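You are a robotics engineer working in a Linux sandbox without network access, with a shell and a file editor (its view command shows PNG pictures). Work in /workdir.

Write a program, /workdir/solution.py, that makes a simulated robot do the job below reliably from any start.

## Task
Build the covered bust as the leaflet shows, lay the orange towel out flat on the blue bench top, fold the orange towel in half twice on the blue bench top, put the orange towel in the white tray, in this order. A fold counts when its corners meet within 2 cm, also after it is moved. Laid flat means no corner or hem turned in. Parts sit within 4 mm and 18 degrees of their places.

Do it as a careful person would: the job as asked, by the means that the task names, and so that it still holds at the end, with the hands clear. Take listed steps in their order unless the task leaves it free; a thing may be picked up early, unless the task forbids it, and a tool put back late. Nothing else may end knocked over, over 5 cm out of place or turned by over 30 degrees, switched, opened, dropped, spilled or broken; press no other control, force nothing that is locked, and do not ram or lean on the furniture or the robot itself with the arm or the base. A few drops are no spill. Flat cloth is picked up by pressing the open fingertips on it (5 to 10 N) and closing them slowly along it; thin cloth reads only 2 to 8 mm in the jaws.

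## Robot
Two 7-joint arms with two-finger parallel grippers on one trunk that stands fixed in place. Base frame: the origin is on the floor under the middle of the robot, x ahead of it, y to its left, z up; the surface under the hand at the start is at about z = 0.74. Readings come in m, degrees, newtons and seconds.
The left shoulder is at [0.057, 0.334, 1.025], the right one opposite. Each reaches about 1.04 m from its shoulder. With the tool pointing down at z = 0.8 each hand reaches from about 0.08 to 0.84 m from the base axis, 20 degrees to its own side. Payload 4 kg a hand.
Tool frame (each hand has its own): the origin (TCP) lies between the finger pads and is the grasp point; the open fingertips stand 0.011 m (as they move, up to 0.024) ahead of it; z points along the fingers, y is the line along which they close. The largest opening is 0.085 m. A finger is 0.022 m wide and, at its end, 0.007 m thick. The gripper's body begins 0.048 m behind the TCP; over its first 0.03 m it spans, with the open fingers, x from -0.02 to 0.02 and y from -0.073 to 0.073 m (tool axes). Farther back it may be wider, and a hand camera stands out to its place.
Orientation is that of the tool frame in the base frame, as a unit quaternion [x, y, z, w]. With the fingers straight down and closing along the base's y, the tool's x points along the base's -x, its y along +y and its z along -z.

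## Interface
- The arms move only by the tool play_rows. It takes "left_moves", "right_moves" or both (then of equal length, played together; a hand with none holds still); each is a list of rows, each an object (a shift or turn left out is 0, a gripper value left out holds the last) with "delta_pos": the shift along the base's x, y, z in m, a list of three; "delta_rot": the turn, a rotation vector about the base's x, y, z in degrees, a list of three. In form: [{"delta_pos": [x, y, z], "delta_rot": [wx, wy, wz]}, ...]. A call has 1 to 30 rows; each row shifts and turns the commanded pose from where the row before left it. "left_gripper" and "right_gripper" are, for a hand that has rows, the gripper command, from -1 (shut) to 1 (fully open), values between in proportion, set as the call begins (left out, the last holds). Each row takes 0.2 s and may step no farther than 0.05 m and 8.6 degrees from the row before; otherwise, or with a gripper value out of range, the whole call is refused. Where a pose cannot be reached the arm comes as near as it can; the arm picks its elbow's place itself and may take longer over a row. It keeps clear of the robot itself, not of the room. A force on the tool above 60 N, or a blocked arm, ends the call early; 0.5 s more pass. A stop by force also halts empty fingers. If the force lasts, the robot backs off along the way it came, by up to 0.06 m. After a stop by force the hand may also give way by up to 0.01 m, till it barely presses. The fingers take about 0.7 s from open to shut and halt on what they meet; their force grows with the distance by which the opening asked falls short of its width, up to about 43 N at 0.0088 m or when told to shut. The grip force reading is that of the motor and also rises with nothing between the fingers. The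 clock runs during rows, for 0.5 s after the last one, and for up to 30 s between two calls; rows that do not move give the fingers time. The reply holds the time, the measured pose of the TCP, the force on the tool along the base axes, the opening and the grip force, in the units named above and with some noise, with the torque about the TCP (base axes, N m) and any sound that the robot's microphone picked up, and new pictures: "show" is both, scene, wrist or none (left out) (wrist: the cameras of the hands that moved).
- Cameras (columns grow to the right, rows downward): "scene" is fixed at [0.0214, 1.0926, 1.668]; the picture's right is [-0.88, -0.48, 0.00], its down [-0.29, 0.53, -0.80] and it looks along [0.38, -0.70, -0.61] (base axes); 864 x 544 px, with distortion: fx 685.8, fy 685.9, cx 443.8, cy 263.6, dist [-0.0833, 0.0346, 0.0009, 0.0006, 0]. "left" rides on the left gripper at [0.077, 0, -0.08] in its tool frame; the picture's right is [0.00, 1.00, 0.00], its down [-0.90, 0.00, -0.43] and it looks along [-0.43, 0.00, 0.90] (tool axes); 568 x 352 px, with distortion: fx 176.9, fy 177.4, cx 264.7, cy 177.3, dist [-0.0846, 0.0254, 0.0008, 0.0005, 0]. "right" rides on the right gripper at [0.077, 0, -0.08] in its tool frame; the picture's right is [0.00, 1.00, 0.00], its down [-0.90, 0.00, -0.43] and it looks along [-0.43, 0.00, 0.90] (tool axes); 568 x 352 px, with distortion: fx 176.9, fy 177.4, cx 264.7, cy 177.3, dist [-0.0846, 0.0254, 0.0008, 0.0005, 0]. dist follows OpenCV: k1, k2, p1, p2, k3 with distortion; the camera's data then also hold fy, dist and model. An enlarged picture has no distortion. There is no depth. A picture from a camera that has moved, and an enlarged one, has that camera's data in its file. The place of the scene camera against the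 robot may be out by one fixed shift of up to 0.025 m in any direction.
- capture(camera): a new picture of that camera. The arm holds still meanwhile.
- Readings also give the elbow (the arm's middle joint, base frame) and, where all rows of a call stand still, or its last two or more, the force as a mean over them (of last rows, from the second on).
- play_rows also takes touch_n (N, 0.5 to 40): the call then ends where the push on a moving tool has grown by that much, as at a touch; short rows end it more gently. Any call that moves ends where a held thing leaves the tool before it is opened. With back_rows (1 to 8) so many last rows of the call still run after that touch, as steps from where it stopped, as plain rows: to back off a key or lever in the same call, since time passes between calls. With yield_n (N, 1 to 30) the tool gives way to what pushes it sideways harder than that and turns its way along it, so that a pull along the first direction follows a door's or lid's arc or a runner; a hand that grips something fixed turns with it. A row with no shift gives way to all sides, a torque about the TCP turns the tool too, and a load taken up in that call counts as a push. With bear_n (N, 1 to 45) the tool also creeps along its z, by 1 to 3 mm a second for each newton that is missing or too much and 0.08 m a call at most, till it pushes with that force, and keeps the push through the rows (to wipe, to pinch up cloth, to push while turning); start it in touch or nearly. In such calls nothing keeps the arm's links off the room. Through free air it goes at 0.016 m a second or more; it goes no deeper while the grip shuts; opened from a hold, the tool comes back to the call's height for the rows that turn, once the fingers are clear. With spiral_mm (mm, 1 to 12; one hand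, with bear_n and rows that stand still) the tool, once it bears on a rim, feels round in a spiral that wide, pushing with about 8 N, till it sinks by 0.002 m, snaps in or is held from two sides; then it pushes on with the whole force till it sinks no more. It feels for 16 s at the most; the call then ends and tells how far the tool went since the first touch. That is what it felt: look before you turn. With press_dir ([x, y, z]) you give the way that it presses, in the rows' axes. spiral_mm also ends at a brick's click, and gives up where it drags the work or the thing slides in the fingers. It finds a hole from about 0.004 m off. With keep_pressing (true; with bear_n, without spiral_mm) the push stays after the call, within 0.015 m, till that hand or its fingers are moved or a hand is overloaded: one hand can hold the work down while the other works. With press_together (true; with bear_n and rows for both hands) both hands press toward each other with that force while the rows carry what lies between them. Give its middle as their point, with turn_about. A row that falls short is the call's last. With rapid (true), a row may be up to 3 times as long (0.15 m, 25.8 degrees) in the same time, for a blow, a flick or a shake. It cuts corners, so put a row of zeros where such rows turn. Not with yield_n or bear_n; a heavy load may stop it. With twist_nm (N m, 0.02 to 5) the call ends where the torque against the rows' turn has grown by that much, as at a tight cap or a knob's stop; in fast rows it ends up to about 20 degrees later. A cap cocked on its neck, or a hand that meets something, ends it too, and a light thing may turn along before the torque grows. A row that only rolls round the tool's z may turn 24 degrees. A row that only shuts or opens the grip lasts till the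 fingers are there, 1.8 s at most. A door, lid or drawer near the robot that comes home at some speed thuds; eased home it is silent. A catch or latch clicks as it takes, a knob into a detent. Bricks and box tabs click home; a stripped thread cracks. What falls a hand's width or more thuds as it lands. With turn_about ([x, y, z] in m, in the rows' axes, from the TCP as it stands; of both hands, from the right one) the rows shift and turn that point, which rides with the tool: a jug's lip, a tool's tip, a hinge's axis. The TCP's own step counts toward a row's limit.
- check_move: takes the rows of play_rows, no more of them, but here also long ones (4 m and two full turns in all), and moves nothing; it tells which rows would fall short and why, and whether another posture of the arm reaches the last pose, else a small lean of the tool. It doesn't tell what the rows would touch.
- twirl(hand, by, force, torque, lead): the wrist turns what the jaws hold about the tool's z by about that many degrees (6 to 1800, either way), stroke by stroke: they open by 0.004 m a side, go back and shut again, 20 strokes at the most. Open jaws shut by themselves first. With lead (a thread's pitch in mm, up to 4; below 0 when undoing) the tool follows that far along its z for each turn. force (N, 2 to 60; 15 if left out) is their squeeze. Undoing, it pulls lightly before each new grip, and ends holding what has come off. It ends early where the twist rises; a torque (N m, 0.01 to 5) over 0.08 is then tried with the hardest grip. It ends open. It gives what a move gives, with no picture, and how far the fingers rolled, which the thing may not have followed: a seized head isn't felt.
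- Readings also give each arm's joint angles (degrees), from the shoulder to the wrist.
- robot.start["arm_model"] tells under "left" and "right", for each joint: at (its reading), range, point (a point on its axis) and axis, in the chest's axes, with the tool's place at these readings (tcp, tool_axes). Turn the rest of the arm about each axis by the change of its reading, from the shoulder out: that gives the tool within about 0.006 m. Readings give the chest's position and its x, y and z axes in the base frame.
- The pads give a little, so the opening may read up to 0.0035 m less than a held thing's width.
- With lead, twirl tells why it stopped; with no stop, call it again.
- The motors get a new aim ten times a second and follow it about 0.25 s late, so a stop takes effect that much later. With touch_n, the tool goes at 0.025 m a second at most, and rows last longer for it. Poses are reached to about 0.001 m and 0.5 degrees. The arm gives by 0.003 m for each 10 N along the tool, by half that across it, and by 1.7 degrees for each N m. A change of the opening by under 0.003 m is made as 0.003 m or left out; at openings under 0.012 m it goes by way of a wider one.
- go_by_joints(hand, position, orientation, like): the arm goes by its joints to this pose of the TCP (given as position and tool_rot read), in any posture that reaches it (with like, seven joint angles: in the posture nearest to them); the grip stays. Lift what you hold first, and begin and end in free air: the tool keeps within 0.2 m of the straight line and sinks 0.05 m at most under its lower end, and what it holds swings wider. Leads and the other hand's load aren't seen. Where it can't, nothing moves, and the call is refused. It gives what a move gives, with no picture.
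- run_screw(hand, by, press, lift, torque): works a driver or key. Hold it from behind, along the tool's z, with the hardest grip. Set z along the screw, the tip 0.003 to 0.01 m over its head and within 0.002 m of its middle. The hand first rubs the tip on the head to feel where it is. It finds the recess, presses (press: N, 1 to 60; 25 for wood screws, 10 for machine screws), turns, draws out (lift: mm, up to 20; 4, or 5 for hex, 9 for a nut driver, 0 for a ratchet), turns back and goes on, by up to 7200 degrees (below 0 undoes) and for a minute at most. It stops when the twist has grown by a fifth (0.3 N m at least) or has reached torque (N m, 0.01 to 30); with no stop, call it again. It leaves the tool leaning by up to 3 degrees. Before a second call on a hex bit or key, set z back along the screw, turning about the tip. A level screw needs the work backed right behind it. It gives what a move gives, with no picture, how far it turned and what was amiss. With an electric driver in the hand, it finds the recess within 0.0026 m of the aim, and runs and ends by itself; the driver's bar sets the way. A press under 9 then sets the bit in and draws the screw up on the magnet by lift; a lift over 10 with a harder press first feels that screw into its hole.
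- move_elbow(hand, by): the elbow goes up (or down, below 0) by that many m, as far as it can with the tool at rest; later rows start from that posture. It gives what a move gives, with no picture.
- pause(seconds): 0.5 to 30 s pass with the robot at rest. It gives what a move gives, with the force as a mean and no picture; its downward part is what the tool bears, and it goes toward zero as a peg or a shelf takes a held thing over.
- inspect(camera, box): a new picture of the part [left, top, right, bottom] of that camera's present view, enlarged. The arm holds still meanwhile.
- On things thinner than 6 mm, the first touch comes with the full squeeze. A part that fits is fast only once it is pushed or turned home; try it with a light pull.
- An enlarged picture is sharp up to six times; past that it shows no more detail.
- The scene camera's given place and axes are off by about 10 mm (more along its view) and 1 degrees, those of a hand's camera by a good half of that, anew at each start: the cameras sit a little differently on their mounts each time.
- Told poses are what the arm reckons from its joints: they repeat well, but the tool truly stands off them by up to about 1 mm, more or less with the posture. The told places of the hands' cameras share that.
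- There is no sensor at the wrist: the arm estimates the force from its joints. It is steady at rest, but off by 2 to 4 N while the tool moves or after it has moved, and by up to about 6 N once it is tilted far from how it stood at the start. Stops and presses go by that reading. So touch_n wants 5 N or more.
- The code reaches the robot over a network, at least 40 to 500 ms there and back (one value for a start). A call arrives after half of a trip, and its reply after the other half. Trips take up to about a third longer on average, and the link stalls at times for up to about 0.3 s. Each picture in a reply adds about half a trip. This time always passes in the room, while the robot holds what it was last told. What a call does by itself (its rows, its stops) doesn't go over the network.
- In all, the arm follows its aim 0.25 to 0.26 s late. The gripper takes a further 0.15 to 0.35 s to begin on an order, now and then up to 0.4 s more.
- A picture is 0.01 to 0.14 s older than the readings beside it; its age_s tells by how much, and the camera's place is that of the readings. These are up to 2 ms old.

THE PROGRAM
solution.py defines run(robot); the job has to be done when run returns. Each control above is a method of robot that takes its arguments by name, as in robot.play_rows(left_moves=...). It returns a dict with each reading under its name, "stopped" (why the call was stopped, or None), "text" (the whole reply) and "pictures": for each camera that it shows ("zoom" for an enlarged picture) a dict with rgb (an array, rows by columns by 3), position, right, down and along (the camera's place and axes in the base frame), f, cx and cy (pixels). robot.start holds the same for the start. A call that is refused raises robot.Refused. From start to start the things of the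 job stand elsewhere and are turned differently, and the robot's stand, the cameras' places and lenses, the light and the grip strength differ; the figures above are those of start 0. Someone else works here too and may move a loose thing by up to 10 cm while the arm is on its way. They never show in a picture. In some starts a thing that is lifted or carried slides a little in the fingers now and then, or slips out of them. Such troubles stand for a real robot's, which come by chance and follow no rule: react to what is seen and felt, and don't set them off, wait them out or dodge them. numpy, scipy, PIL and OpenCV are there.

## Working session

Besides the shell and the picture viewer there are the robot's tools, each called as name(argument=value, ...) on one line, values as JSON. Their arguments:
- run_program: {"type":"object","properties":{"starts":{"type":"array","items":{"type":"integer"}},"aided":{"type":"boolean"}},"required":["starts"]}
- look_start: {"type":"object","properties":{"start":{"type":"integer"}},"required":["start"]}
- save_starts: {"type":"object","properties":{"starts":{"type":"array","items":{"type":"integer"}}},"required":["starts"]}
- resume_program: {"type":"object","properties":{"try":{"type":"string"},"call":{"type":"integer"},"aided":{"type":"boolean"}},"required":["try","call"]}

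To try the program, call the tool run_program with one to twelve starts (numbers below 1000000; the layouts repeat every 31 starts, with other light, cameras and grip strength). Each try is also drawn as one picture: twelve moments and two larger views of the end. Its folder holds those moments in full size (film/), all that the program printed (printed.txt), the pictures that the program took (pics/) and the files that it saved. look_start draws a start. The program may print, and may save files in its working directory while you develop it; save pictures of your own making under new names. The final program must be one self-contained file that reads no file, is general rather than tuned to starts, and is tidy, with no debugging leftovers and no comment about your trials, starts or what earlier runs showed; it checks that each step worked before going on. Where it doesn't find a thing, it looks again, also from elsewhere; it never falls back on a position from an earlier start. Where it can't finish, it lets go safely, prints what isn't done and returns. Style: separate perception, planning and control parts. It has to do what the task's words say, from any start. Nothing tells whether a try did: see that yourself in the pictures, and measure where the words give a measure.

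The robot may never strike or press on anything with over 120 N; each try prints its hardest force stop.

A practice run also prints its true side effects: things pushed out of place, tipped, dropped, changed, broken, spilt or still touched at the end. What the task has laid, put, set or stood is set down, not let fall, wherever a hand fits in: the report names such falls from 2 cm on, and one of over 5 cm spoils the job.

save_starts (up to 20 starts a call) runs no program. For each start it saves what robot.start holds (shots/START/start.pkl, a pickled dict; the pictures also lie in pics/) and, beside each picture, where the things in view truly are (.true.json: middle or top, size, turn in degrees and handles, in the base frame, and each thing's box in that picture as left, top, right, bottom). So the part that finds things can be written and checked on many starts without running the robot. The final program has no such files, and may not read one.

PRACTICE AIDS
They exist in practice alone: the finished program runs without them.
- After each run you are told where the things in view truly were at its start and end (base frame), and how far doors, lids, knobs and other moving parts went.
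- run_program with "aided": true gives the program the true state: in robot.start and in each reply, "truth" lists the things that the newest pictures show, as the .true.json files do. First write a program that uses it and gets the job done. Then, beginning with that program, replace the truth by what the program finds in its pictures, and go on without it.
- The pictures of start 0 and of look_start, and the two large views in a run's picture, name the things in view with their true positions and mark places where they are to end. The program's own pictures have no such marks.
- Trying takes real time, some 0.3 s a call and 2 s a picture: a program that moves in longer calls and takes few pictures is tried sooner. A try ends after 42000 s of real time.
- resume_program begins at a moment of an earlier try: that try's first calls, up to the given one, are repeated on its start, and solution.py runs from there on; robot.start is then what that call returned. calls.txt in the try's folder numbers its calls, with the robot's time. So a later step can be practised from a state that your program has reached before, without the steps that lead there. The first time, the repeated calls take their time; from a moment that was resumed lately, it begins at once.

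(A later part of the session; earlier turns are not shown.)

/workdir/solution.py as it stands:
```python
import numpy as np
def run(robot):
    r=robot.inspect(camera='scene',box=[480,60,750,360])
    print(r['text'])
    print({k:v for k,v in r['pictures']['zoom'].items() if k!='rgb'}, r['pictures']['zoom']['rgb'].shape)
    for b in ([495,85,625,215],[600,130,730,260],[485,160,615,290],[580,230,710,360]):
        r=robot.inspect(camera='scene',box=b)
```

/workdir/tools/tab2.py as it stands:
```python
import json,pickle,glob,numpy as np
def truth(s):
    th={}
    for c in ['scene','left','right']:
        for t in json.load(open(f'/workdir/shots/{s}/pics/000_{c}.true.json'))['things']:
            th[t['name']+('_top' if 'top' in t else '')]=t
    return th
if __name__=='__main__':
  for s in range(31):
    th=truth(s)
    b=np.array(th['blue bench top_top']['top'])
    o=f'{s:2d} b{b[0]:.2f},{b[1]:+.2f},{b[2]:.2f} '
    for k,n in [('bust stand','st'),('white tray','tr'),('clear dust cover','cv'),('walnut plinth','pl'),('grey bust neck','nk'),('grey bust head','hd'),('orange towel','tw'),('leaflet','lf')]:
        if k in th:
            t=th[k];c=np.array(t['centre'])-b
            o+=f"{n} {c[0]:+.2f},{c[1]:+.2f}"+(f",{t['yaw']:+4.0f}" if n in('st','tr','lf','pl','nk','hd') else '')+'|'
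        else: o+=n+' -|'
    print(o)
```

```bash
cd /workdir; ls -R runs/004_start3; cat runs/004_start3/calls.txt; sed -i "s/b=np.array(th\['blue bench top_top'\]\['top'\])/b=np.array(th['bust stand']['centre'])-[-0.055,0.29,0.017]/" tools/tab2.py; python3 tools/tab2.py; python3 - <<'E'
from PIL import Image
import glob
fs=sorted(glob.glob('/workdir/runs/004_start3/pics/*zoom*.png'))
print(fs)
im=Image.new('RGB',(864*2,544*2))
for i,f in enumerate(fs[1:]):
    im.paste(Image.open(f),(864*(i%2),544*(i//2)))
im.save('/workdir/view/a.png')
E
```

```text
runs/004_start3:
calls.txt
film
film.png
pics
printed.txt
solution.py

runs/004_start3/film:
00_0s.png
01_0s.png
02_0s.png
03_0s.png
04_0s.png
05_0s.png
06_1s.png
07_1s.png
08_1s.png
09_1s.png
10_1s.png
11_1s.png

runs/004_start3/pics:
000_left.json
000_left.png
000_right.json
000_right.png
000_scene.json
000_scene.png
001_zoom.json
001_zoom.png
002_zoom.json
002_zoom.png
003_zoom.json
003_zoom.png
004_zoom.json
004_zoom.png
005_zoom.json
005_zoom.png
1 0.1 s inspect
2 0.2 s inspect
3 0.4 s inspect
4 0.6 s inspect
5 0.8 s inspect
 0 b0.72,+0.00,0.74 st -0.06,+0.29, -90|tr -0.16,-0.37, -90|cv -0.05,+0.51|pl -0.22,+0.33,-121|nk -0.28,+0.43, +59|hd -0.29,+0.18, -22|tw -0.16,-0.04|lf -|
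 1 b0.72,-0.15,0.74 st -0.06,+0.29, -90|tr -0.16,-0.37, -90|cv -0.01,+0.47|pl -0.30,+0.30,-116|nk -0.20,+0.54,-122|hd -0.19,+0.25,+123|tw -0.15,-0.06|lf +0.16,-0.07, -78|
 2 b0.77,-0.15,0.74 st -0.06,+0.29, -90|tr -0.16,-0.37, -90|cv +0.00,+0.48|pl -0.24,+0.19, +63|nk -0.29,+0.07,-139|hd -0.23,+0.33, +48|tw -0.09,-0.02|lf -|
 3 b0.72,-0.10,0.74 st -0.06,+0.29, -90|tr -0.16,-0.37, -90|cv -0.08,+0.46|pl -0.22,+0.49,-114|nk -0.25,+0.39,+137|hd -0.23,+0.29,+116|tw -0.15,-0.05|lf +0.14,-0.12, -96|
 4 b0.77,-0.05,0.74 st -0.06,+0.29, -90|tr -0.16,-0.37, -90|cv -0.04,+0.52|pl -0.25,+0.46, +36|nk -0.24,+0.32, +62|hd -0.18,+0.22, +95|tw -0.10,-0.02|lf -|
 5 b0.77,-0.05,0.74 st -0.06,+0.29, -90|tr -0.16,-0.37, -90|cv -0.13,+0.51|pl -0.28,+0.38,-165|nk -0.17,+0.38, -34|hd -0.23,+0.24, +81|tw -0.12,-0.02|lf +0.13,-0.05, -82|
 6 b0.72,+0.00,0.74 st -0.06,+0.29, -90|tr -0.16,-0.37, -90|cv +0.02,+0.47|pl -0.30,+0.54, -26|nk -0.13,+0.49, +21|hd -0.18,+0.29, -93|tw -0.05,-0.00|lf -|
 7 b0.67,+0.05,0.74 st -0.06,+0.29, -90|tr -0.16,-0.37, -90|cv -0.19,+0.50|pl -0.20,+0.27, -23|nk -0.20,+0.07, +58|hd -0.30,+0.23, +15|tw -0.14,-0.06|lf -|
 8 b0.77,+0.00,0.74 st -0.06,+0.29, -90|tr -|cv -0.06,+0.46|pl -0.26,+0.33,+104|nk -0.17,+0.34,-108|hd -0.31,+0.16,+123|tw -0.14,-0.07|lf -|
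 9 b0.77,-0.05,0.74 st -0.06,+0.29, -90|tr -0.16,-0.37, -90|cv -0.04,+0.48|pl -0.22,+0.30,-163|nk -0.17,+0.44, +78|hd -0.20,+0.16, -65|tw -0.14,-0.07|lf -|
10 b0.72,+0.00,0.74 st -0.06,+0.29, -90|tr -0.16,-0.37, -90|cv +0.00,+0.45|pl -0.28,+0.47, -32|nk -0.11,+0.11, -28|hd -0.24,+0.07,+123|tw -0.07,-0.02|lf -|
11 b0.72,-0.10,0.74 st -0.06,+0.29, -90|tr -|cv -0.09,+0.48|pl -0.29,+0.39, -64|nk -0.21,+0.43,-102|hd -0.24,+0.26,  -6|tw -0.06,-0.03|lf -|
12 b0.67,+0.00,0.74 st -0.06,+0.29, -90|tr -|cv -0.08,+0.48|pl -0.25,+0.49, -64|nk -0.14,+0.17, +89|hd -0.19,+0.32, -29|tw -0.11,-0.02|lf -|
13 b0.72,+0.05,0.74 st -0.06,+0.29, -90|tr -0.16,-0.37, -90|cv -0.17,+0.53|pl -0.20,+0.11,+136|nk -0.05,+0.14,-179|hd -0.29,+0.26, -57|tw -0.07,-0.02|lf -|
14 b0.77,-0.10,0.74 st -0.06,+0.29, -90|tr -|cv -0.04,+0.45|pl -0.20,+0.23,-137|nk -0.18,+0.09, -75|hd -0.19,+0.35,-151|tw -0.06,-0.08|lf -|
15 b0.77,-0.10,0.74 st -0.06,+0.29, -90|tr -0.16,-0.37, -90|cv -0.12,+0.49|pl -0.25,+0.49, +13|nk -0.27,+0.20, +60|hd -0.18,+0.20, -51|tw -0.07,-0.06|lf -|
16 b0.72,-0.10,0.74 st -0.06,+0.29, -90|tr -0.16,-0.37, -90|cv -0.01,+0.47|pl -0.21,+0.33,  -5|nk -0.23,+0.51, -94|hd -0.27,+0.23,-140|tw -0.14,-0.10|lf -|
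17 b0.67,+0.00,0.74 st -0.06,+0.29, -90|tr -0.16,-0.37, -90|cv -0.09,+0.45|pl -0.23,+0.34,+124|nk -0.09,+0.15,+114|hd -0.30,+0.12,+159|tw -0.15,-0.06|lf +0.12,-0.10, -90|
18 b0.77,-0.05,0.74 st -0.06,+0.29, -90|tr -|cv -0.08,+0.51|pl -0.17,+0.21,+174|nk -0.13,+0.13, -17|hd -0.28,+0.25,-108|tw -0.04,-0.04|lf -|
19 b0.72,-0.15,0.74 st -0.06,+0.29, -90|tr -0.16,-0.37, -90|cv -0.12,+0.45|pl -0.28,+0.45, +96|nk -0.23,+0.21, +28|hd -0.08,+0.16,+115|tw -0.04,-0.04|lf -|
20 b0.67,-0.05,0.74 st -0.06,+0.29, -90|tr -0.16,-0.37, -90|cv -0.03,+0.44|pl -0.21,+0.35, -70|nk -0.22,+0.10,-116|hd -0.20,+0.42, -11|tw -0.12,-0.01|lf +0.11,-0.10, -85|
21 b0.72,+0.00,0.74 st -0.06,+0.29, -90|tr -0.16,-0.37, -90|cv -0.09,+0.50|pl -0.26,+0.25,-178|nk -0.08,+0.16, +78|hd -0.31,+0.15,+131|tw -0.12,-0.12|lf -|
22 b0.77,-0.15,0.74 st -0.06,+0.29, -90|tr -0.16,-0.37, -90|cv -0.19,+0.48|pl -0.20,+0.19, -67|nk -0.11,+0.14,+135|hd -0.31,+0.25, -57|tw -0.12,-0.08|lf +0.13,-0.05, -98|
23 b0.77,+0.00,0.74 st -0.06,+0.29, -90|tr -0.16,-0.37, -90|cv -0.15,+0.48|pl -0.23,+0.20, +75|nk -0.16,+0.31, +83|hd -0.29,+0.29,-131|tw -0.12,-0.06|lf +0.11,-0.09, -91|
24 b0.77,+0.05,0.74 st -0.06,+0.29, -90|tr -0.16,-0.37, -90|cv -0.08,+0.50|pl -0.28,+0.44,+112|nk -0.23,+0.33, -19|hd -0.22,+0.14, +16|tw -0.08,-0.05|lf -|
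25 b0.72,-0.10,0.74 st -0.06,+0.29, -90|tr -|cv -0.10,+0.46|pl -0.27,+0.45, +31|nk -0.08,+0.13,-121|hd -0.28,+0.19, -87|tw -0.07,-0.06|lf -|
26 b0.77,+0.00,0.74 st -0.06,+0.29, -90|tr -0.16,-0.37, -90|cv -0.08,+0.47|pl -0.28,+0.45,-137|nk -0.24,+0.35,  -8|hd -0.22,+0.14, -37|tw -0.10,-0.09|lf +0.16,-0.06, -99|
27 b0.67,-0.10,0.74 st -0.06,+0.29, -90|tr -0.16,-0.37, -90|cv -0.04,+0.49|pl -0.21,+0.35, +93|nk -0.27,+0.52,+157|hd -0.20,+0.26,-140|tw -0.07,-0.02|lf +0.15,+0.10, -97|
28 b0.72,-0.10,0.74 st -0.06,+0.29, -90|tr -0.16,-0.37, -90|cv -0.11,+0.47|pl -0.27,+0.44,-131|nk -0.25,+0.12, +15|hd -0.27,+0.33, +66|tw -0.07,-0.08|lf -|
29 b0.82,-0.10,0.74 st -0.06,+0.29, -90|tr -0.16,-0.37, -90|cv -0.16,+0.48|pl -0.30,+0.39,-123|nk -0.31,+0.24, +67|hd -0.23,+0.17, +96|tw -0.15,-0.07|lf -|
30 b0.72,-0.10,0.74 st -0.06,+0.29, -90|tr -0.16,-0.37, -90|cv -0.14,+0.48|pl -0.19,+0.23,+135|nk -0.27,+0.43,-117|hd -0.21,+0.10,-159|tw -0.09,+0.01|lf +0.19,-0.11,-100|
['/workdir/runs/004_start3/pics/001_zoom.png', '/workdir/runs/004_start3/pics/002_zoom.png', '/workdir/runs/004_start3/pics/003_zoom.png', '/workdir/runs/004_start3/pics/004_zoom.png', '/workdir/runs/004_start3/pics/005_zoom.png']
```

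View /workdir/view/a.png

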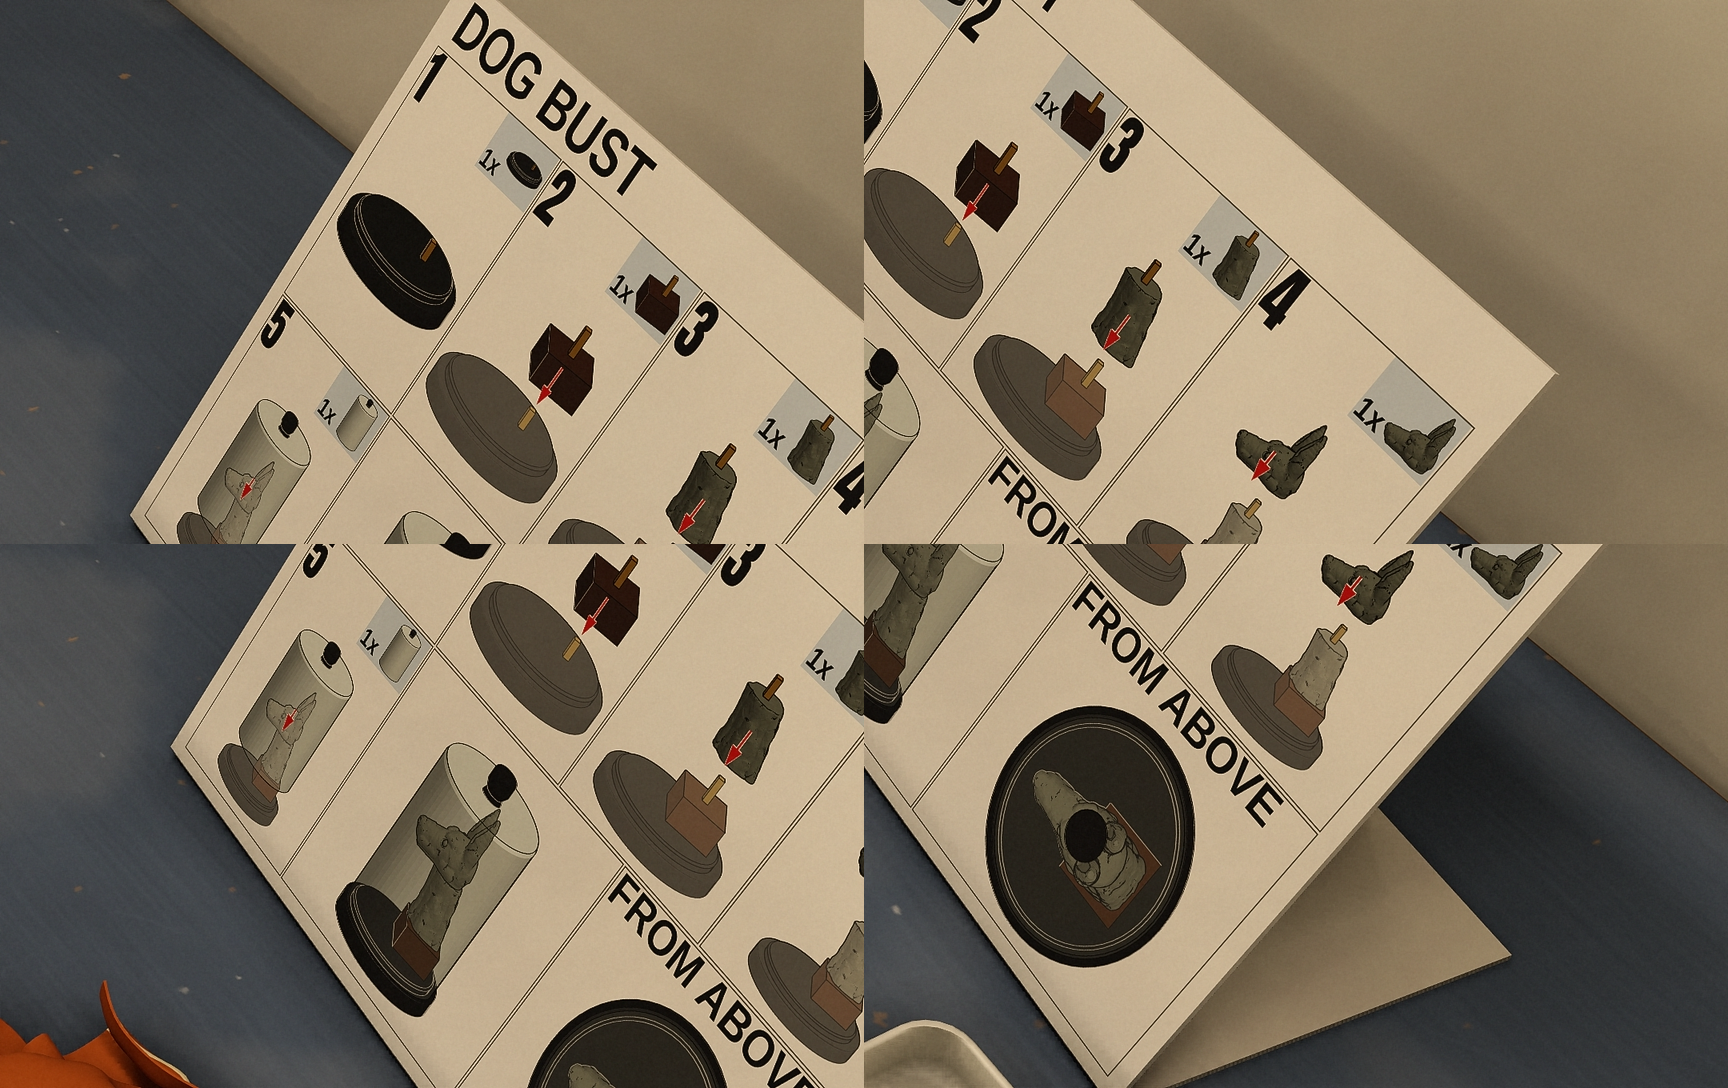

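```bash
cd /workdir; mkdir -p dev; cat > dev/lib0.py <<'E'
import numpy as np, cv2, pickle
from scipy.spatial.transform import Rotation as Rot
DOWN=Rot.from_quat([0,1,0,0])
CAM_OFF=np.array([0.077,0,-0.08])
def down(yaw=0,pitch=0,roll=0):
    return Rot.from_euler('z',yaw,degrees=True)*DOWN*Rot.from_euler('y',pitch,degrees=True)*Rot.from_euler('x',roll,degrees=True)
def project(p,X):
    X=np.atleast_2d(X)-p['position']
    z=X@p['along'];x=X@p['right']/z;y=X@p['down']/z
    if 'dist' in p:
        k1,k2,p1,p2,k3=p['dist'];r2=x*x+y*y;s=1+k1*r2+k2*r2*r2
        x,y=x*s+2*p1*x*y+p2*(r2+2*x*x),y*s+p1*(r2+2*y*y)+2*p2*x*y
    return np.stack([p['f']*x+p['cx'],p.get('fy',p['f'])*y+p['cy']],-1)
class Bot:
    def __init__(s,robot):
        s.r=robot;s.last=robot.start;s.truth={};s.note(robot.start);s.log=[]
    def note(s,r):
        if 'left_position' in r: s.last=r
        for t in r.get('truth',[]) or []:
            s.truth[t['name']+('_top' if 'top' in t else '')]=t
        return r
    def pose(s,h): return np.array(s.last[h+'_position']),Rot.from_quat(s.last[h+'_tool_rot'])
    def rows(s,h,p,R,step=0.04,ang=8,n=None):
        p0,R0=s.pose(h)
        p=p0 if p is None else np.array(p,float)
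        rv=np.zeros(3) if R is None else np.degrees((R*R0.inv()).as_rotvec())
        n=n or int(max(1,np.ceil(np.linalg.norm(p-p0)/step),np.ceil(np.linalg.norm(rv)/ang)))
        return [{'delta_pos':((p-p0)/n).tolist(),'delta_rot':(rv/n).tolist()}]*n
    def move(s,h,p=None,R=None,grip=None,step=0.04,ang=8,**kw):
        rows=s.rows(h,p,R,step,ang)
        for i in range(0,len(rows),30):
            a={h+'_moves':rows[i:i+30]}
            if grip is not None: a[h+'_gripper']=grip
            r=s.note(s.r.play_rows(**a,**kw))
            if r['stopped']: print('stopped',r['stopped']);break
        return r
    def move2(s,pl,Rl,pr,Rr,step=0.04,ang=8,**kw):
        n=max(len(s.rows('left',pl,Rl,step,ang)),len(s.rows('right',pr,Rr,step,ang)))
        a=s.rows('left',pl,Rl,n=n);b=s.rows('right',pr,Rr,n=n)
        for i in range(0,n,30):
            r=s.note(s.r.play_rows(left_moves=a[i:i+30],right_moves=b[i:i+30],**kw))
            if r['stopped']: print('stopped',r['stopped']);break
        return r
    def grip(s,h,g,n=5,**kw):
        return s.note(s.r.play_rows(**{h+'_moves':[{'delta_pos':[0,0,0]}]*n,h+'_gripper':g},**kw))
    def cam(s,h):
        p,R=s.pose(h);M=R.as_matrix()
        return dict(position=p+M@CAM_OFF,right=M[:,1],down=M@[-0.903,0,-0.43],along=M@[-0.43,0,0.903],**{k:s.r.start['pictures'][h][k] for k in('f','fy','cx','cy','dist')})
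    def zoom(s,h,X,half):
        c=s.cam(h) if h!='scene' else s.r.start['pictures']['scene']
        W,H=(568,352) if h!='scene' else (864,544)
        u=project(c,X)[0];d=np.dot(np.array(X)-c['position'],c['along'])
        r=max(half*c['f']/d,H/12)
        box=[max(0,int(u[0]-r)),max(0,int(u[1]-r)),min(W,int(u[0]+r)),min(H,int(u[1]+r))]
        r=s.note(s.r.inspect(camera=h,box=box))
        return r['pictures']['zoom']
E
cat > dev/e1.py <<'E'
def run(robot):
    b=Bot(robot)
    print(robot.start['truth'])
    b.move('right',[0.45,-0.35,1.08])
    out=[]
    for name in ['bust stand','walnut plinth','grey bust neck','grey bust head']:
        c=np.array(b.truth[name]['centre'])
        for yaw in (0,90,180):
            R=down(yaw)
            p=c+[0,0,0.20]-R.apply(CAM_OFF)*[1,1,0]*0.4
            r=b.move('left',p,R)
            print(name,yaw,r['left_position'],p.round(3),r['left_joint angles'],r['time_s'])
            z=b.zoom('left',c,0.07 if 'stand' in name else 0.04)
            print({k:v for k,v in z.items() if k!='rgb'},z['rgb'].shape)
            out.append((name,z))
        b.move('left',None,down(90))
    pickle.dump(out,open('e1.pkl','wb'))
E
cat dev/lib0.py dev/e1.py > solution.py
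```

```text
(no output)
```

run_program(starts=[0], aided=true)

```text
start 0: the program ran to its end; ended at 55 s after 29 calls; force stops 0; side effects: none; picture: runs/005_start0/film.png
truly, at the start (base frame, m): walnut plinth middle [0.505, 0.332, 0.761], turned -121.0 degrees; grey bust neck middle [0.436, 0.429, 0.772], turned 59.0 degrees; grey bust head middle [0.427, 0.18, 0.773], turned -22.0 degrees; clear dust cover middle [0.668, 0.507, 0.825], turned 28.0 degrees; orange towel middle [0.556, -0.039, 0.758], its own corners [[0.532, 0.002, 0.741], [0.645, 0.035, 0.761], [0.614, -0.051, 0.775], [0.482, -0.156, 0.741]], 30% lying open; blue bench top top [0.72, 0.0, 0.74], turned -90.0 degrees; white tray top [0.56, -0.37, 0.744], turned -90.0 degrees; bust stand middle [0.665, 0.29, 0.757], turned -90.0 degrees; white tray middle [0.56, -0.37, 0.755], turned -90.0 degrees
truly, at the end (base frame, m): walnut plinth middle [0.505, 0.332, 0.761], turned -121.0 degrees; grey bust neck middle [0.436, 0.429, 0.772], turned 59.0 degrees; grey bust head middle [0.427, 0.18, 0.773], turned -22.0 degrees; clear dust cover middle [0.668, 0.507, 0.825], turned 28.0 degrees; orange towel middle [0.556, -0.039, 0.758], its own corners [[0.532, 0.002, 0.741], [0.645, 0.035, 0.761], [0.614, -0.051, 0.775], [0.482, -0.156, 0.741]], 30% lying open; blue bench top top [0.72, 0.0, 0.74], turned -90.0 degrees; white tray top [0.56, -0.37, 0.744], turned -90.0 degrees; white tray middle [0.56, -0.37, 0.755], turned -90.0 degrees; bust stand middle [0.665, 0.29, 0.757], turned -90.0 degrees
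74 0.332 0.961] [-11.8, 20.1, -14.8, 99.3, 5.4, 61.2, -4.9] 24.2
{'position': array([0.5502, 0.3339, 1.0407]), 'right': array([ 3.0e-04, -1.0e+00,  4.6e-03]), 'down': array([-0.9033,  0.0018,  0.4289]), 'along': array([-0.4289, -0.0042, -0.9033]), 'f': 1045.3, 'cx': 288.3, 'cy': 482.9, 'age_s': 0.047} (351, 568, 3)
grey bust neck 0 [0.467, 0.4285, 0.9728] [0.467 0.429 0.972] [-52.9, 31.0, -60.2, 96.1, 28.7, 69.8, 166.4] 30.8
{'position': array([0.3895, 0.43  , 1.0524]), 'right': array([0.0014, 1.    , 0.0043]), 'down': array([ 0.9032, -0.003 ,  0.4293]), 'along': array([ 0.4293,  0.0032, -0.9032]), 'f': 1026.6, 'cx': 288.2, 'cy': 480.5, 'age_s': 0.024} (351, 568, 3)
grey bust neck 90 [0.436, 0.4601, 0.9714] [0.436 0.46  0.972] [-46.9, 20.5, -37.0, 100.7, 13.7, 63.1, 95.2] 34.2
{'position': array([0.4353, 0.3843, 1.0511]), 'right': array([-1.    , -0.0055, -0.003 ]), 'down': array([-0.0062,  0.903 ,  0.4296]), 'along': array([ 4.000e-04,  4.297e-01, -9.030e-01]), 'f': 1045.3, 'cx': 281.9, 'cy': 482.9, 'age_s': 0.044} (351, 568, 3)
grey bust neck 180 [0.4038, 0.4287, 0.9713] [0.405 0.429 0.972] [-32.1, 12.6, -19.2, 107.8, 4.7, 60.2, 11.1] 37.8
{'position': array([0.4801, 0.4293, 1.0511]), 'right': array([-6.0e-04, -1.0e+00, -1.2e-03]), 'down': array([-0.9038,  0.    ,  0.428 ]), 'along': array([-0.428 ,  0.0013, -0.9038]), 'f': 1026.6, 'cx': 288.2, 'cy': 480.5, 'age_s': 0.055} (351, 568, 3)
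grey bust head 0 [0.458, 0.1785, 0.9724] [0.458 0.18  0.973] [-17.0, 31.3, -58.4, 94.8, 28.3, 70.0, 132.2] 44.2
{'position': array([0.38  , 0.179 , 1.0521]), 'right': array([-2.2e-03,  1.0e+00,  9.0e-04]), 'down': array([0.9024, 0.0016, 0.4309]), 'along': array([ 0.4309,  0.0018, -0.9024]), 'f': 1026.6, 'cx': 285.1, 'cy': 480.5, 'age_s': 0.031} (351, 568, 3)
grey bust head 90 [0.4258, 0.2113, 0.9736] [0.427 0.211 0.973] [-10.4, 18.6, -36.8, 102.4, 12.4, 62.9, 59.0] 47.6
{'position': array([0.4257, 0.1352, 1.0534]), 'right': array([-1.0e+00, -5.9e-03, -7.0e-04]), 'down': array([-0.0057,  0.9024,  0.4308]), 'along': array([-0.002 ,  0.4308, -0.9024]), 'f': 1026.6, 'cx': 291.4, 'cy': 480.5, 'age_s': 0.042} (351, 568, 3)
grey bust head 180 [0.396, 0.1799, 0.9737] [0.396 0.18  0.973] [7.5, 13.9, -19.9, 105.7, 5.1, 61.2, -29.2] 51.0
{'position': array([0.4729, 0.1807, 1.0536]), 'right': array([-0.0053, -1.    ,  0.0036]), 'down': array([-0.9027,  0.0063,  0.4303]), 'along': array([-0.4303, -0.001 , -0.9027]), 'f': 1026.6, 'cx': 291.4, 'cy': 480.5, 'age_s': 0.056} (351, 568, 3)
```

```bash
cd /workdir; ls runs/005_start0; head -c 2500 runs/005_start0/printed.txt | cut -c1-1800; grep -v position runs/005_start0/printed.txt | tail -n +2| head -8; cat > tools/mont.py <<'E'
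import sys,glob
from PIL import Image, ImageDraw
def mont(fs,cols,out='/workdir/view/a.png',crop=None,scale=1.0):
    ims=[Image.open(f).convert('RGB') if isinstance(f,str) else Image.fromarray(f) for f in fs]
    if crop: ims=[i.crop(crop) for i in ims]
    if scale!=1: ims=[i.resize((int(i.width*scale),int(i.height*scale)),Image.LANCZOS) for i in ims]
    w=max(i.width for i in ims);h=max(i.height for i in ims)
    im=Image.new('RGB',(w*cols,h*((len(ims)+cols-1)//cols)))
    for k,i in enumerate(ims):
        if isinstance(fs[k],str): ImageDraw.Draw(i).text((3,3),fs[k].split('/')[-1][:-4],fill=(0,255,0))
        im.paste(i,(w*(k%cols),h*(k//cols)))
    im.save(out)
if __name__=='__main__':
    mont(sys.argv[3:],int(sys.argv[1]),scale=float(sys.argv[2]))
E
python3 tools/mont.py 3 1 runs/005_start0/pics/*zoom.png
```

```text
calls.txt
e1.pkl
film
film.png
pics
printed.txt
solution.py
[{'name': 'walnut plinth', 'centre': [0.505, 0.332, 0.761], 'size': [0.046, 0.046, 0.042], 'yaw': -121.0, 'tilt': 0, 'foot_top_z': [0.74, 0.782]}, {'name': 'grey bust neck', 'centre': [0.436, 0.429, 0.772], 'size': [0.052, 0.038, 0.064], 'yaw': 59.0, 'tilt': 0, 'foot_top_z': [0.74, 0.804]}, {'name': 'grey bust head', 'centre': [0.427, 0.18, 0.773], 'size': [0.077, 0.041, 0.065], 'yaw': -22.0, 'tilt': 0, 'foot_top_z': [0.74, 0.805]}, {'name': 'clear dust cover', 'centre': [0.668, 0.507, 0.825], 'size': [0.129, 0.129, 0.17], 'yaw': 28.0, 'tilt': 0, 'foot_top_z': [0.74, 0.91]}, {'name': 'orange towel', 'centre': [0.556, -0.039, 0.758], 'corners': [[0.645, 0.035, 0.761], [0.541, 0.066, 0.746], [0.465, -0.155, 0.741], [0.613, -0.136, 0.756]], 'top_z': 0.792, 'own_corners': [[0.532, 0.002, 0.741], [0.645, 0.035, 0.761], [0.614, -0.051, 0.775], [0.482, -0.156, 0.741]], 'lies_open': 0.3}, {'name':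 'blue bench top', 'top': [0.72, 0.0, 0.74], 'size': [1.28, 0.7], 'yaw': -90.0}, {'name': 'white tray', 'top': [0.56, -0.37, 0.744], 'size': [0.216, 0.266], 'yaw': -90.0}, {'name': 'bust stand', 'centre': [0.665, 0.29, 0.757], 'size': [0.136, 0.136, 0.034], 'yaw': -90.0, 'tilt': 0, 'foot_top_z': [0.74, 0.774]}, {'name': 'white tray', 'centre': [0.56, -0.37, 0.755], 'size': [0.23, 0.28, 0.03], 'yaw': -90.0, 'tilt': 0, 'foot_top_z': [0.74, 0.77]}]
bust stand 0 [0.6958, 0.29, 0.9566] [0.696 0.29  0.957] [-10.1, 56.6, -45.7, 43.0, 36.6, 90.6, 161.0] 4.2
{'position': array([0.6187, 0.2916, 1.0358]), 'right': array([0.0015, 1.    , 0.0019]), 'down': array([ 0.9034, -0.0021,  0.4289]), 'along': array([ 0.4289,  0.0011, -0.9034]), 'f': 662.2, 'cx': 286.7, 'cy': 370.7, 'age_s': 0.035} (351, 568, 3)
bust stand 90 [0.6648, 0.3224, 0.957] [0.665 0.321 0.957] [-11.5, 48.2, -30.4, 54.7, 22.6, 82.2, 76.2] 7.6
{'position': array([0.6655, 0.2457, 1.0363]), 'right': array([-1.    , -0.009 ,  0.0026]), 'down': array([-0.007 ,  0.9004,  0.4349]), 'along': array([-0.0063,  0.4349, -0.9004]), 'f': 661.3, 'cx': 286.7, 'cy': 378.2, 'age_s': 0.039} (351, 568, 3)
bust stand 180 [0.6344, 0.2889, 0.9568] [0.634 0.29  0.957] [-1.0, 40.8, -10.3, 64.2, 7.1, 75.6, -8.4] 10.9
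{'position': array([0.7111, 0.2893, 1.0365]), 'right': array([-0.0054, -1.    , -0.0031]), 'down': array([-0.9027,  0.0036,  0.4303]), 'along': array([-0.4303,  0.0051, -0.9027]), 'f': 662.2, 'cx': 286.7, 'cy': 370.7, 'age_s': 0.039} (351, 568, 3)
walnut plinth 0 [0.5362, 0.331, 0.9605] [0.536 0.332 0.961] [-33.3, 39.0, -58.0, 86.3,
bust stand 0 [0.6958, 0.29, 0.9566] [0.696 0.29  0.957] [-10.1, 56.6, -45.7, 43.0, 36.6, 90.6, 161.0] 4.2
bust stand 90 [0.6648, 0.3224, 0.957] [0.665 0.321 0.957] [-11.5, 48.2, -30.4, 54.7, 22.6, 82.2, 76.2] 7.6
bust stand 180 [0.6344, 0.2889, 0.9568] [0.634 0.29  0.957] [-1.0, 40.8, -10.3, 64.2, 7.1, 75.6, -8.4] 10.9
walnut plinth 0 [0.5362, 0.331, 0.9605] [0.536 0.332 0.961] [-33.3, 39.0, -58.0, 86.3, 33.9, 73.6, 151.6] 17.4
walnut plinth 90 [0.5049, 0.3622, 0.9609] [0.505 0.363 0.961] [-28.6, 27.4, -35.7, 92.9, 16.9, 65.0, 78.4] 20.8
walnut plinth 180 [0.474, 0.3327, 0.961] [0.474 0.332 0.961] [-11.8, 20.1, -14.8, 99.3, 5.4, 61.2, -4.9] 24.2
grey bust neck 0 [0.467, 0.4285, 0.9728] [0.467 0.429 0.972] [-52.9, 31.0, -60.2, 96.1, 28.7, 69.8, 166.4] 30.8
grey bust neck 90 [0.436, 0.4601, 0.9714] [0.436 0.46  0.972] [-46.9, 20.5, -37.0, 100.7, 13.7, 63.1, 95.2] 34.2
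```

View /workdir/view/a.png

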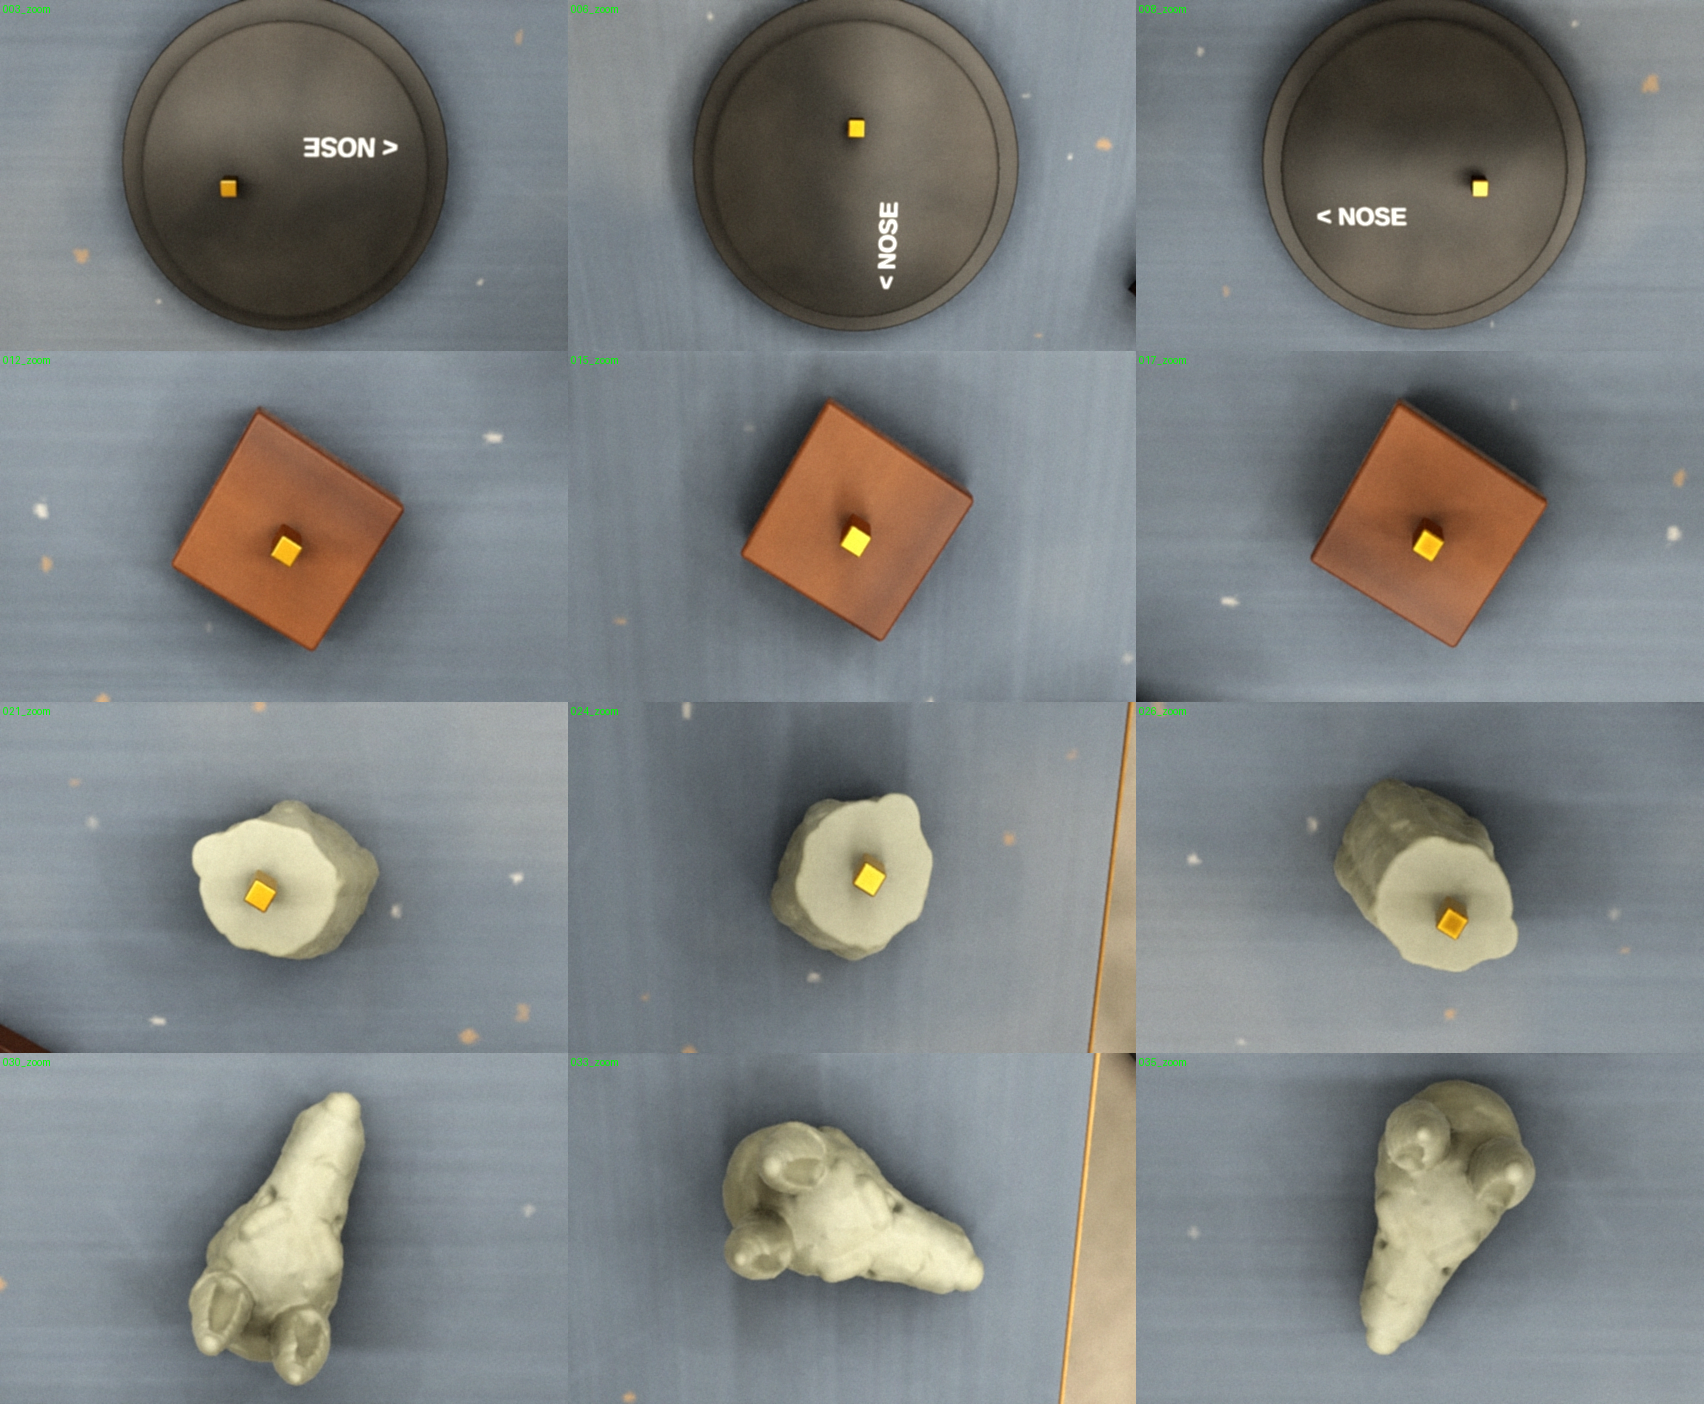

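```bash
cd /workdir; cat > dev/e2.py <<'E'
import time
def st(r,h): return f"t={r['time_s']} p={r[h+'_position']} F={r[h+'_force']} w={r[h+'_width']} ff={r[h+'_finger_force']} stop={r['stopped']}"
def run(robot):
    b=Bot(robot);t0=time.time()
    T=b.truth['orange towel'];c=np.array(T['centre'])
    b.move('left',[0.45,0.35,1.08])
    b.move('right',[c[0]-0.03,c[1],1.0],down(180))
    b.zoom('right',c,0.14)
    k=np.array(T['own_corners'][3]);d=(c-k)[:2];d/=np.linalg.norm(d)
    ang=np.degrees(np.arctan2(d[1],d[0]))
    h='right'
    g=k[:2]+d*0.022
    yaw=(ang-90)%180+0
    print('yaw',yaw)
    r=b.move(h,[*g,0.785],down(yaw),grip=0.0);print(st(r,h))
    r=b.move(h,[*g,0.75],step=0.005,touch_n=6);print(st(r,h))
    r=b.note(robot.capture(camera=h))
    for gv in (-0.2,-0.4,-0.6,-0.8,-1):
        r=b.grip(h,gv,n=2,bear_n=7);print(st(r,h))
    r=b.note(robot.capture(camera=h))
    r=b.move(h,[*g,0.80],step=0.01,show='both');print(st(r,h))
    r=b.move(h,[0.52,-0.03,1.0],step=0.02,show='both');print(st(r,h),b.truth['orange towel'])
    r=b.move(h,[0.52,-0.03,1.22],step=0.02,show='both');print(st(r,h),b.truth['orange towel'])
    r=b.note(robot.pause(seconds=2))
    r=b.note(robot.capture(camera='scene'));print(b.truth['orange towel'])
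    print(r['text'])
    r=b.move(h,[0.55,-0.2,1.2],step=0.02);print(st(r,h))
    r=b.move(h,[0.55,-0.1,0.95],step=0.02);print(st(r,h))
    r=b.move(h,[0.55,0.15,0.80],step=0.02,show='scene');print(st(r,h))
    r=b.move(h,[0.55,0.17,0.77],step=0.02);print(st(r,h))
    b.grip(h,0)
    b.move(h,[0.55,0.12,0.9])
    b.move('right',[c[0]-0.03,c[1],1.05],down(180),grip=1)
    b.zoom('right',c,0.2);print(b.truth['orange towel'])
    print(time.time()-t0)
E
cat dev/lib0.py dev/e2.py > solution.py
```

```text
(no output)
```

run_program(starts=[6], aided=true)

```text
start 6: the program ran to its end; ended at 44 s after 26 calls; force stops 0; side effects: none; picture: runs/006_start6/film.png
truly, at the start (base frame, m): walnut plinth middle [0.42, 0.542, 0.761], turned -26.0 degrees; grey bust neck middle [0.59, 0.495, 0.772], turned 21.0 degrees; grey bust head middle [0.543, 0.291, 0.773], turned -93.0 degrees; clear dust cover middle [0.74, 0.471, 0.825], turned 166.0 degrees; orange towel middle [0.669, -0.003, 0.76], its own corners [[0.632, 0.027, 0.741], [0.718, 0.101, 0.759], [0.723, -0.003, 0.758], [0.605, -0.134, 0.741]], 30% lying open; blue bench top top [0.72, 0.0, 0.74], turned -90.0 degrees; white tray top [0.56, -0.37, 0.744], turned -90.0 degrees; bust stand middle [0.665, 0.29, 0.757], turned -90.0 degrees; white tray middle [0.56, -0.37, 0.755], turned -90.0 degrees
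truly, at the end (base frame, m): walnut plinth middle [0.42, 0.542, 0.761], turned -26.0 degrees; grey bust neck middle [0.59, 0.495, 0.772], turned 21.0 degrees; grey bust head middle [0.543, 0.291, 0.773], turned -93.0 degrees; clear dust cover middle [0.74, 0.471, 0.825], turned 166.0 degrees; orange towel middle [0.669, -0.003, 0.76], its own corners [[0.632, 0.027, 0.741], [0.718, 0.101, 0.759], [0.723, -0.003, 0.758], [0.605, -0.134, 0.741]], 30% lying open; blue bench top top [0.72, 0.0, 0.74], turned -90.0 degrees; white tray top [0.56, -0.37, 0.744], turned -90.0 degrees; bust stand middle [0.665, 0.29, 0.757], turned -90.0 degrees; leaflet middle [0.872, -0.097, 0.873], turned -86.0 degrees
yaw 153.96219571458934
t=6.4 p=[0.523, -0.0498, 1.0282] F=[0.4, -0.2, 0.1] w=0.0432 ff=0.1 stop=None
t=13.5 p=[0.5585, -0.079, 0.9072] F=[-0.1, -1.7, -0.2] w=0.0432 ff=0.1 stop=None
t=15.4 p=[0.5587, -0.0792, 0.9029] F=[-0.4, -1.3, -1.0] w=0.034 ff=0.1 stop=None
t=16.9 p=[0.5589, -0.0789, 0.898] F=[-0.2, -1.1, -0.4] w=0.0261 ff=0.0 stop=None
t=18.3 p=[0.559, -0.0789, 0.8937] F=[-0.8, -1.1, 0.3] w=0.0168 ff=0.1 stop=None
t=19.8 p=[0.5589, -0.0789, 0.89] F=[0.0, -0.5, 0.3] w=0.0079 ff=0.2 stop=None
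t=21.2 p=[0.5589, -0.0786, 0.8866] F=[-0.3, -0.3, 0.1] w=0.0 ff=26.8 stop=None
t=22.7 p=[0.5632, -0.0836, 0.878] F=[-0.2, -0.3, -0.3] w=0.0 ff=27.3 stop=None
t=25.3 p=[0.5207, -0.0295, 0.9993] F=[-0.1, 0.7, 0.4] w=0.0 ff=26.9 stop=None {'name': 'orange towel', 'centre': [0.669, -0.003, 0.76], 'corners': [[0.749, -0.077, 0.758], [0.718, 0.101, 0.759], [0.609, 0.087, 0.746], [0.605, -0.134, 0.741]], 'top_z': 0.8, 'own_corners': [[0.632, 0.027, 0.741], [0.718, 0.101, 0.759], [0.723, -0.003, 0.758], [0.605, -0.134, 0.741]], 'lies_open': 0.3}
t=27.1 p=[0.5184, -0.0298, 1.0542] F=[-0.1, -1.1, -0.5] w=0.0 ff=27.3 stop=None {'name': 'orange towel', 'centre': [0.669, -0.003, 0.76], 'corners': [[0.749, -0.077, 0.758], [0.718, 0.101, 0.759], [0.609, 0.087, 0.746], [0.605, -0.134, 0.741]], 'top_z': 0.8, 'own_corners': [[0.632, 0.027, 0.741], [0.718, 0.101, 0.759], [0.723, -0.003, 0.758], [0.605, -0.134, 0.741]], 'lies_open': 0.3}
{'name': 'orange towel', 'centre': [0.669, -0.003, 0.76], 'corners': [[0.749, -0.077, 0.758], [0.718, 0.101, 0.759], [0.609, 0.087, 0.746], [0.605, -0.134, 0.741]], 'top_z': 0.8, 'own_corners': [[0.632, 0.027, 0.741], [0.718, 0.101, 0.759], [0.723, -0.003, 0.758], [0.605, -0.134, 0.741]], 'lies_open': 0.3}
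taken
t=31.4 p=[0.5185, -0.037, 1.0594] F=[-1.0, -0.5, -1.0] w=0.0 ff=26.8 stop=None
t=33.6 p=[0.5499, -0.1006, 0.9501] F=[0.1, -1.2, -0.9] w=0.0 ff=27.3 stop=None
t=37.2 p=[0.5505, 0.115, 0.8199] F=[0.8, -0.8, 0.7] w=0.0 ff=26.8 stop=None
t=38.2 p=[0.5506, 0.1208, 0.8127] F=[0.0, -0.7, 1.0] w=0.0 ff=27.3 stop=None
{'name': 'orange towel', 'centre': [0.669, -0.003, 0.76], 'corners': [[0.749, -0.077, 0.758], [0.718, 0.101, 0.759], [0.609, 0.087, 0.746], [0.605, -0.134, 0.741]], 'top_z': 0.8, 'own_corners': [[0.632, 0.027, 0.741], [0.718, 0.101, 0.759], [0.723, -0.003, 0.758], [0.605, -0.134, 0.741]], 'lies_open': 0.3}
30.806812286376953
```

```bash
cd /workdir; cat runs/006*/printed.txt | head -20; ls runs/006*/pics/*.png
```

```text
yaw 153.96219571458934
t=6.4 p=[0.523, -0.0498, 1.0282] F=[0.4, -0.2, 0.1] w=0.0432 ff=0.1 stop=None
t=13.5 p=[0.5585, -0.079, 0.9072] F=[-0.1, -1.7, -0.2] w=0.0432 ff=0.1 stop=None
t=15.4 p=[0.5587, -0.0792, 0.9029] F=[-0.4, -1.3, -1.0] w=0.034 ff=0.1 stop=None
t=16.9 p=[0.5589, -0.0789, 0.898] F=[-0.2, -1.1, -0.4] w=0.0261 ff=0.0 stop=None
t=18.3 p=[0.559, -0.0789, 0.8937] F=[-0.8, -1.1, 0.3] w=0.0168 ff=0.1 stop=None
t=19.8 p=[0.5589, -0.0789, 0.89] F=[0.0, -0.5, 0.3] w=0.0079 ff=0.2 stop=None
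t=21.2 p=[0.5589, -0.0786, 0.8866] F=[-0.3, -0.3, 0.1] w=0.0 ff=26.8 stop=None
t=22.7 p=[0.5632, -0.0836, 0.878] F=[-0.2, -0.3, -0.3] w=0.0 ff=27.3 stop=None
t=25.3 p=[0.5207, -0.0295, 0.9993] F=[-0.1, 0.7, 0.4] w=0.0 ff=26.9 stop=None {'name': 'orange towel', 'centre': [0.669, -0.003, 0.76], 'corners': [[0.749, -0.077, 0.758], [0.718, 0.101, 0.759], [0.609, 0.087, 0.746], [0.605, -0.134, 0.741]], 'top_z': 0.8, 'own_corners': [[0.632, 0.027, 0.741], [0.718, 0.101, 0.759], [0.723, -0.003, 0.758], [0.605, -0.134, 0.741]], 'lies_open': 0.3}
t=27.1 p=[0.5184, -0.0298, 1.0542] F=[-0.1, -1.1, -0.5] w=0.0 ff=27.3 stop=None {'name': 'orange towel', 'centre': [0.669, -0.003, 0.76], 'corners': [[0.749, -0.077, 0.758], [0.718, 0.101, 0.759], [0.609, 0.087, 0.746], [0.605, -0.134, 0.741]], 'top_z': 0.8, 'own_corners': [[0.632, 0.027, 0.741], [0.718, 0.101, 0.759], [0.723, -0.003, 0.758], [0.605, -0.134, 0.741]], 'lies_open': 0.3}
{'name': 'orange towel', 'centre': [0.669, -0.003, 0.76], 'corners': [[0.749, -0.077, 0.758], [0.718, 0.101, 0.759], [0.609, 0.087, 0.746], [0.605, -0.134, 0.741]], 'top_z': 0.8, 'own_corners': [[0.632, 0.027, 0.741], [0.718, 0.101, 0.759], [0.723, -0.003, 0.758], [0.605, -0.134, 0.741]], 'lies_open': 0.3}
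taken
t=31.4 p=[0.5185, -0.037, 1.0594] F=[-1.0, -0.5, -1.0] w=0.0 ff=26.8 stop=None
t=33.6 p=[0.5499, -0.1006, 0.9501] F=[0.1, -1.2, -0.9] w=0.0 ff=27.3 stop=None
t=37.2 p=[0.5505, 0.115, 0.8199] F=[0.8, -0.8, 0.7] w=0.0 ff=26.8 stop=None
t=38.2 p=[0.5506, 0.1208, 0.8127] F=[0.0, -0.7, 1.0] w=0.0 ff=27.3 stop=None
{'name': 'orange towel', 'centre': [0.669, -0.003, 0.76], 'corners': [[0.749, -0.077, 0.758], [0.718, 0.101, 0.759], [0.609, 0.087, 0.746], [0.605, -0.134, 0.741]], 'top_z': 0.8, 'own_corners': [[0.632, 0.027, 0.741], [0.718, 0.101, 0.759], [0.723, -0.003, 0.758], [0.605, -0.134, 0.741]], 'lies_open': 0.3}
30.806812286376953
runs/006_start6/pics/000_left.png
runs/006_start6/pics/000_right.png
runs/006_start6/pics/000_scene.png
runs/006_start6/pics/003_zoom.png
runs/006_start6/pics/009_right.png
runs/006_start6/pics/016_right.png
runs/006_start6/pics/017_right.png
runs/006_start6/pics/017_scene.png
runs/006_start6/pics/018_right.png
runs/006_start6/pics/018_scene.png
runs/006_start6/pics/019_right.png
runs/006_start6/pics/019_scene.png
runs/006_start6/pics/021_scene.png
runs/006_start6/pics/024_scene.png
runs/006_start6/pics/030_zoom.png
```

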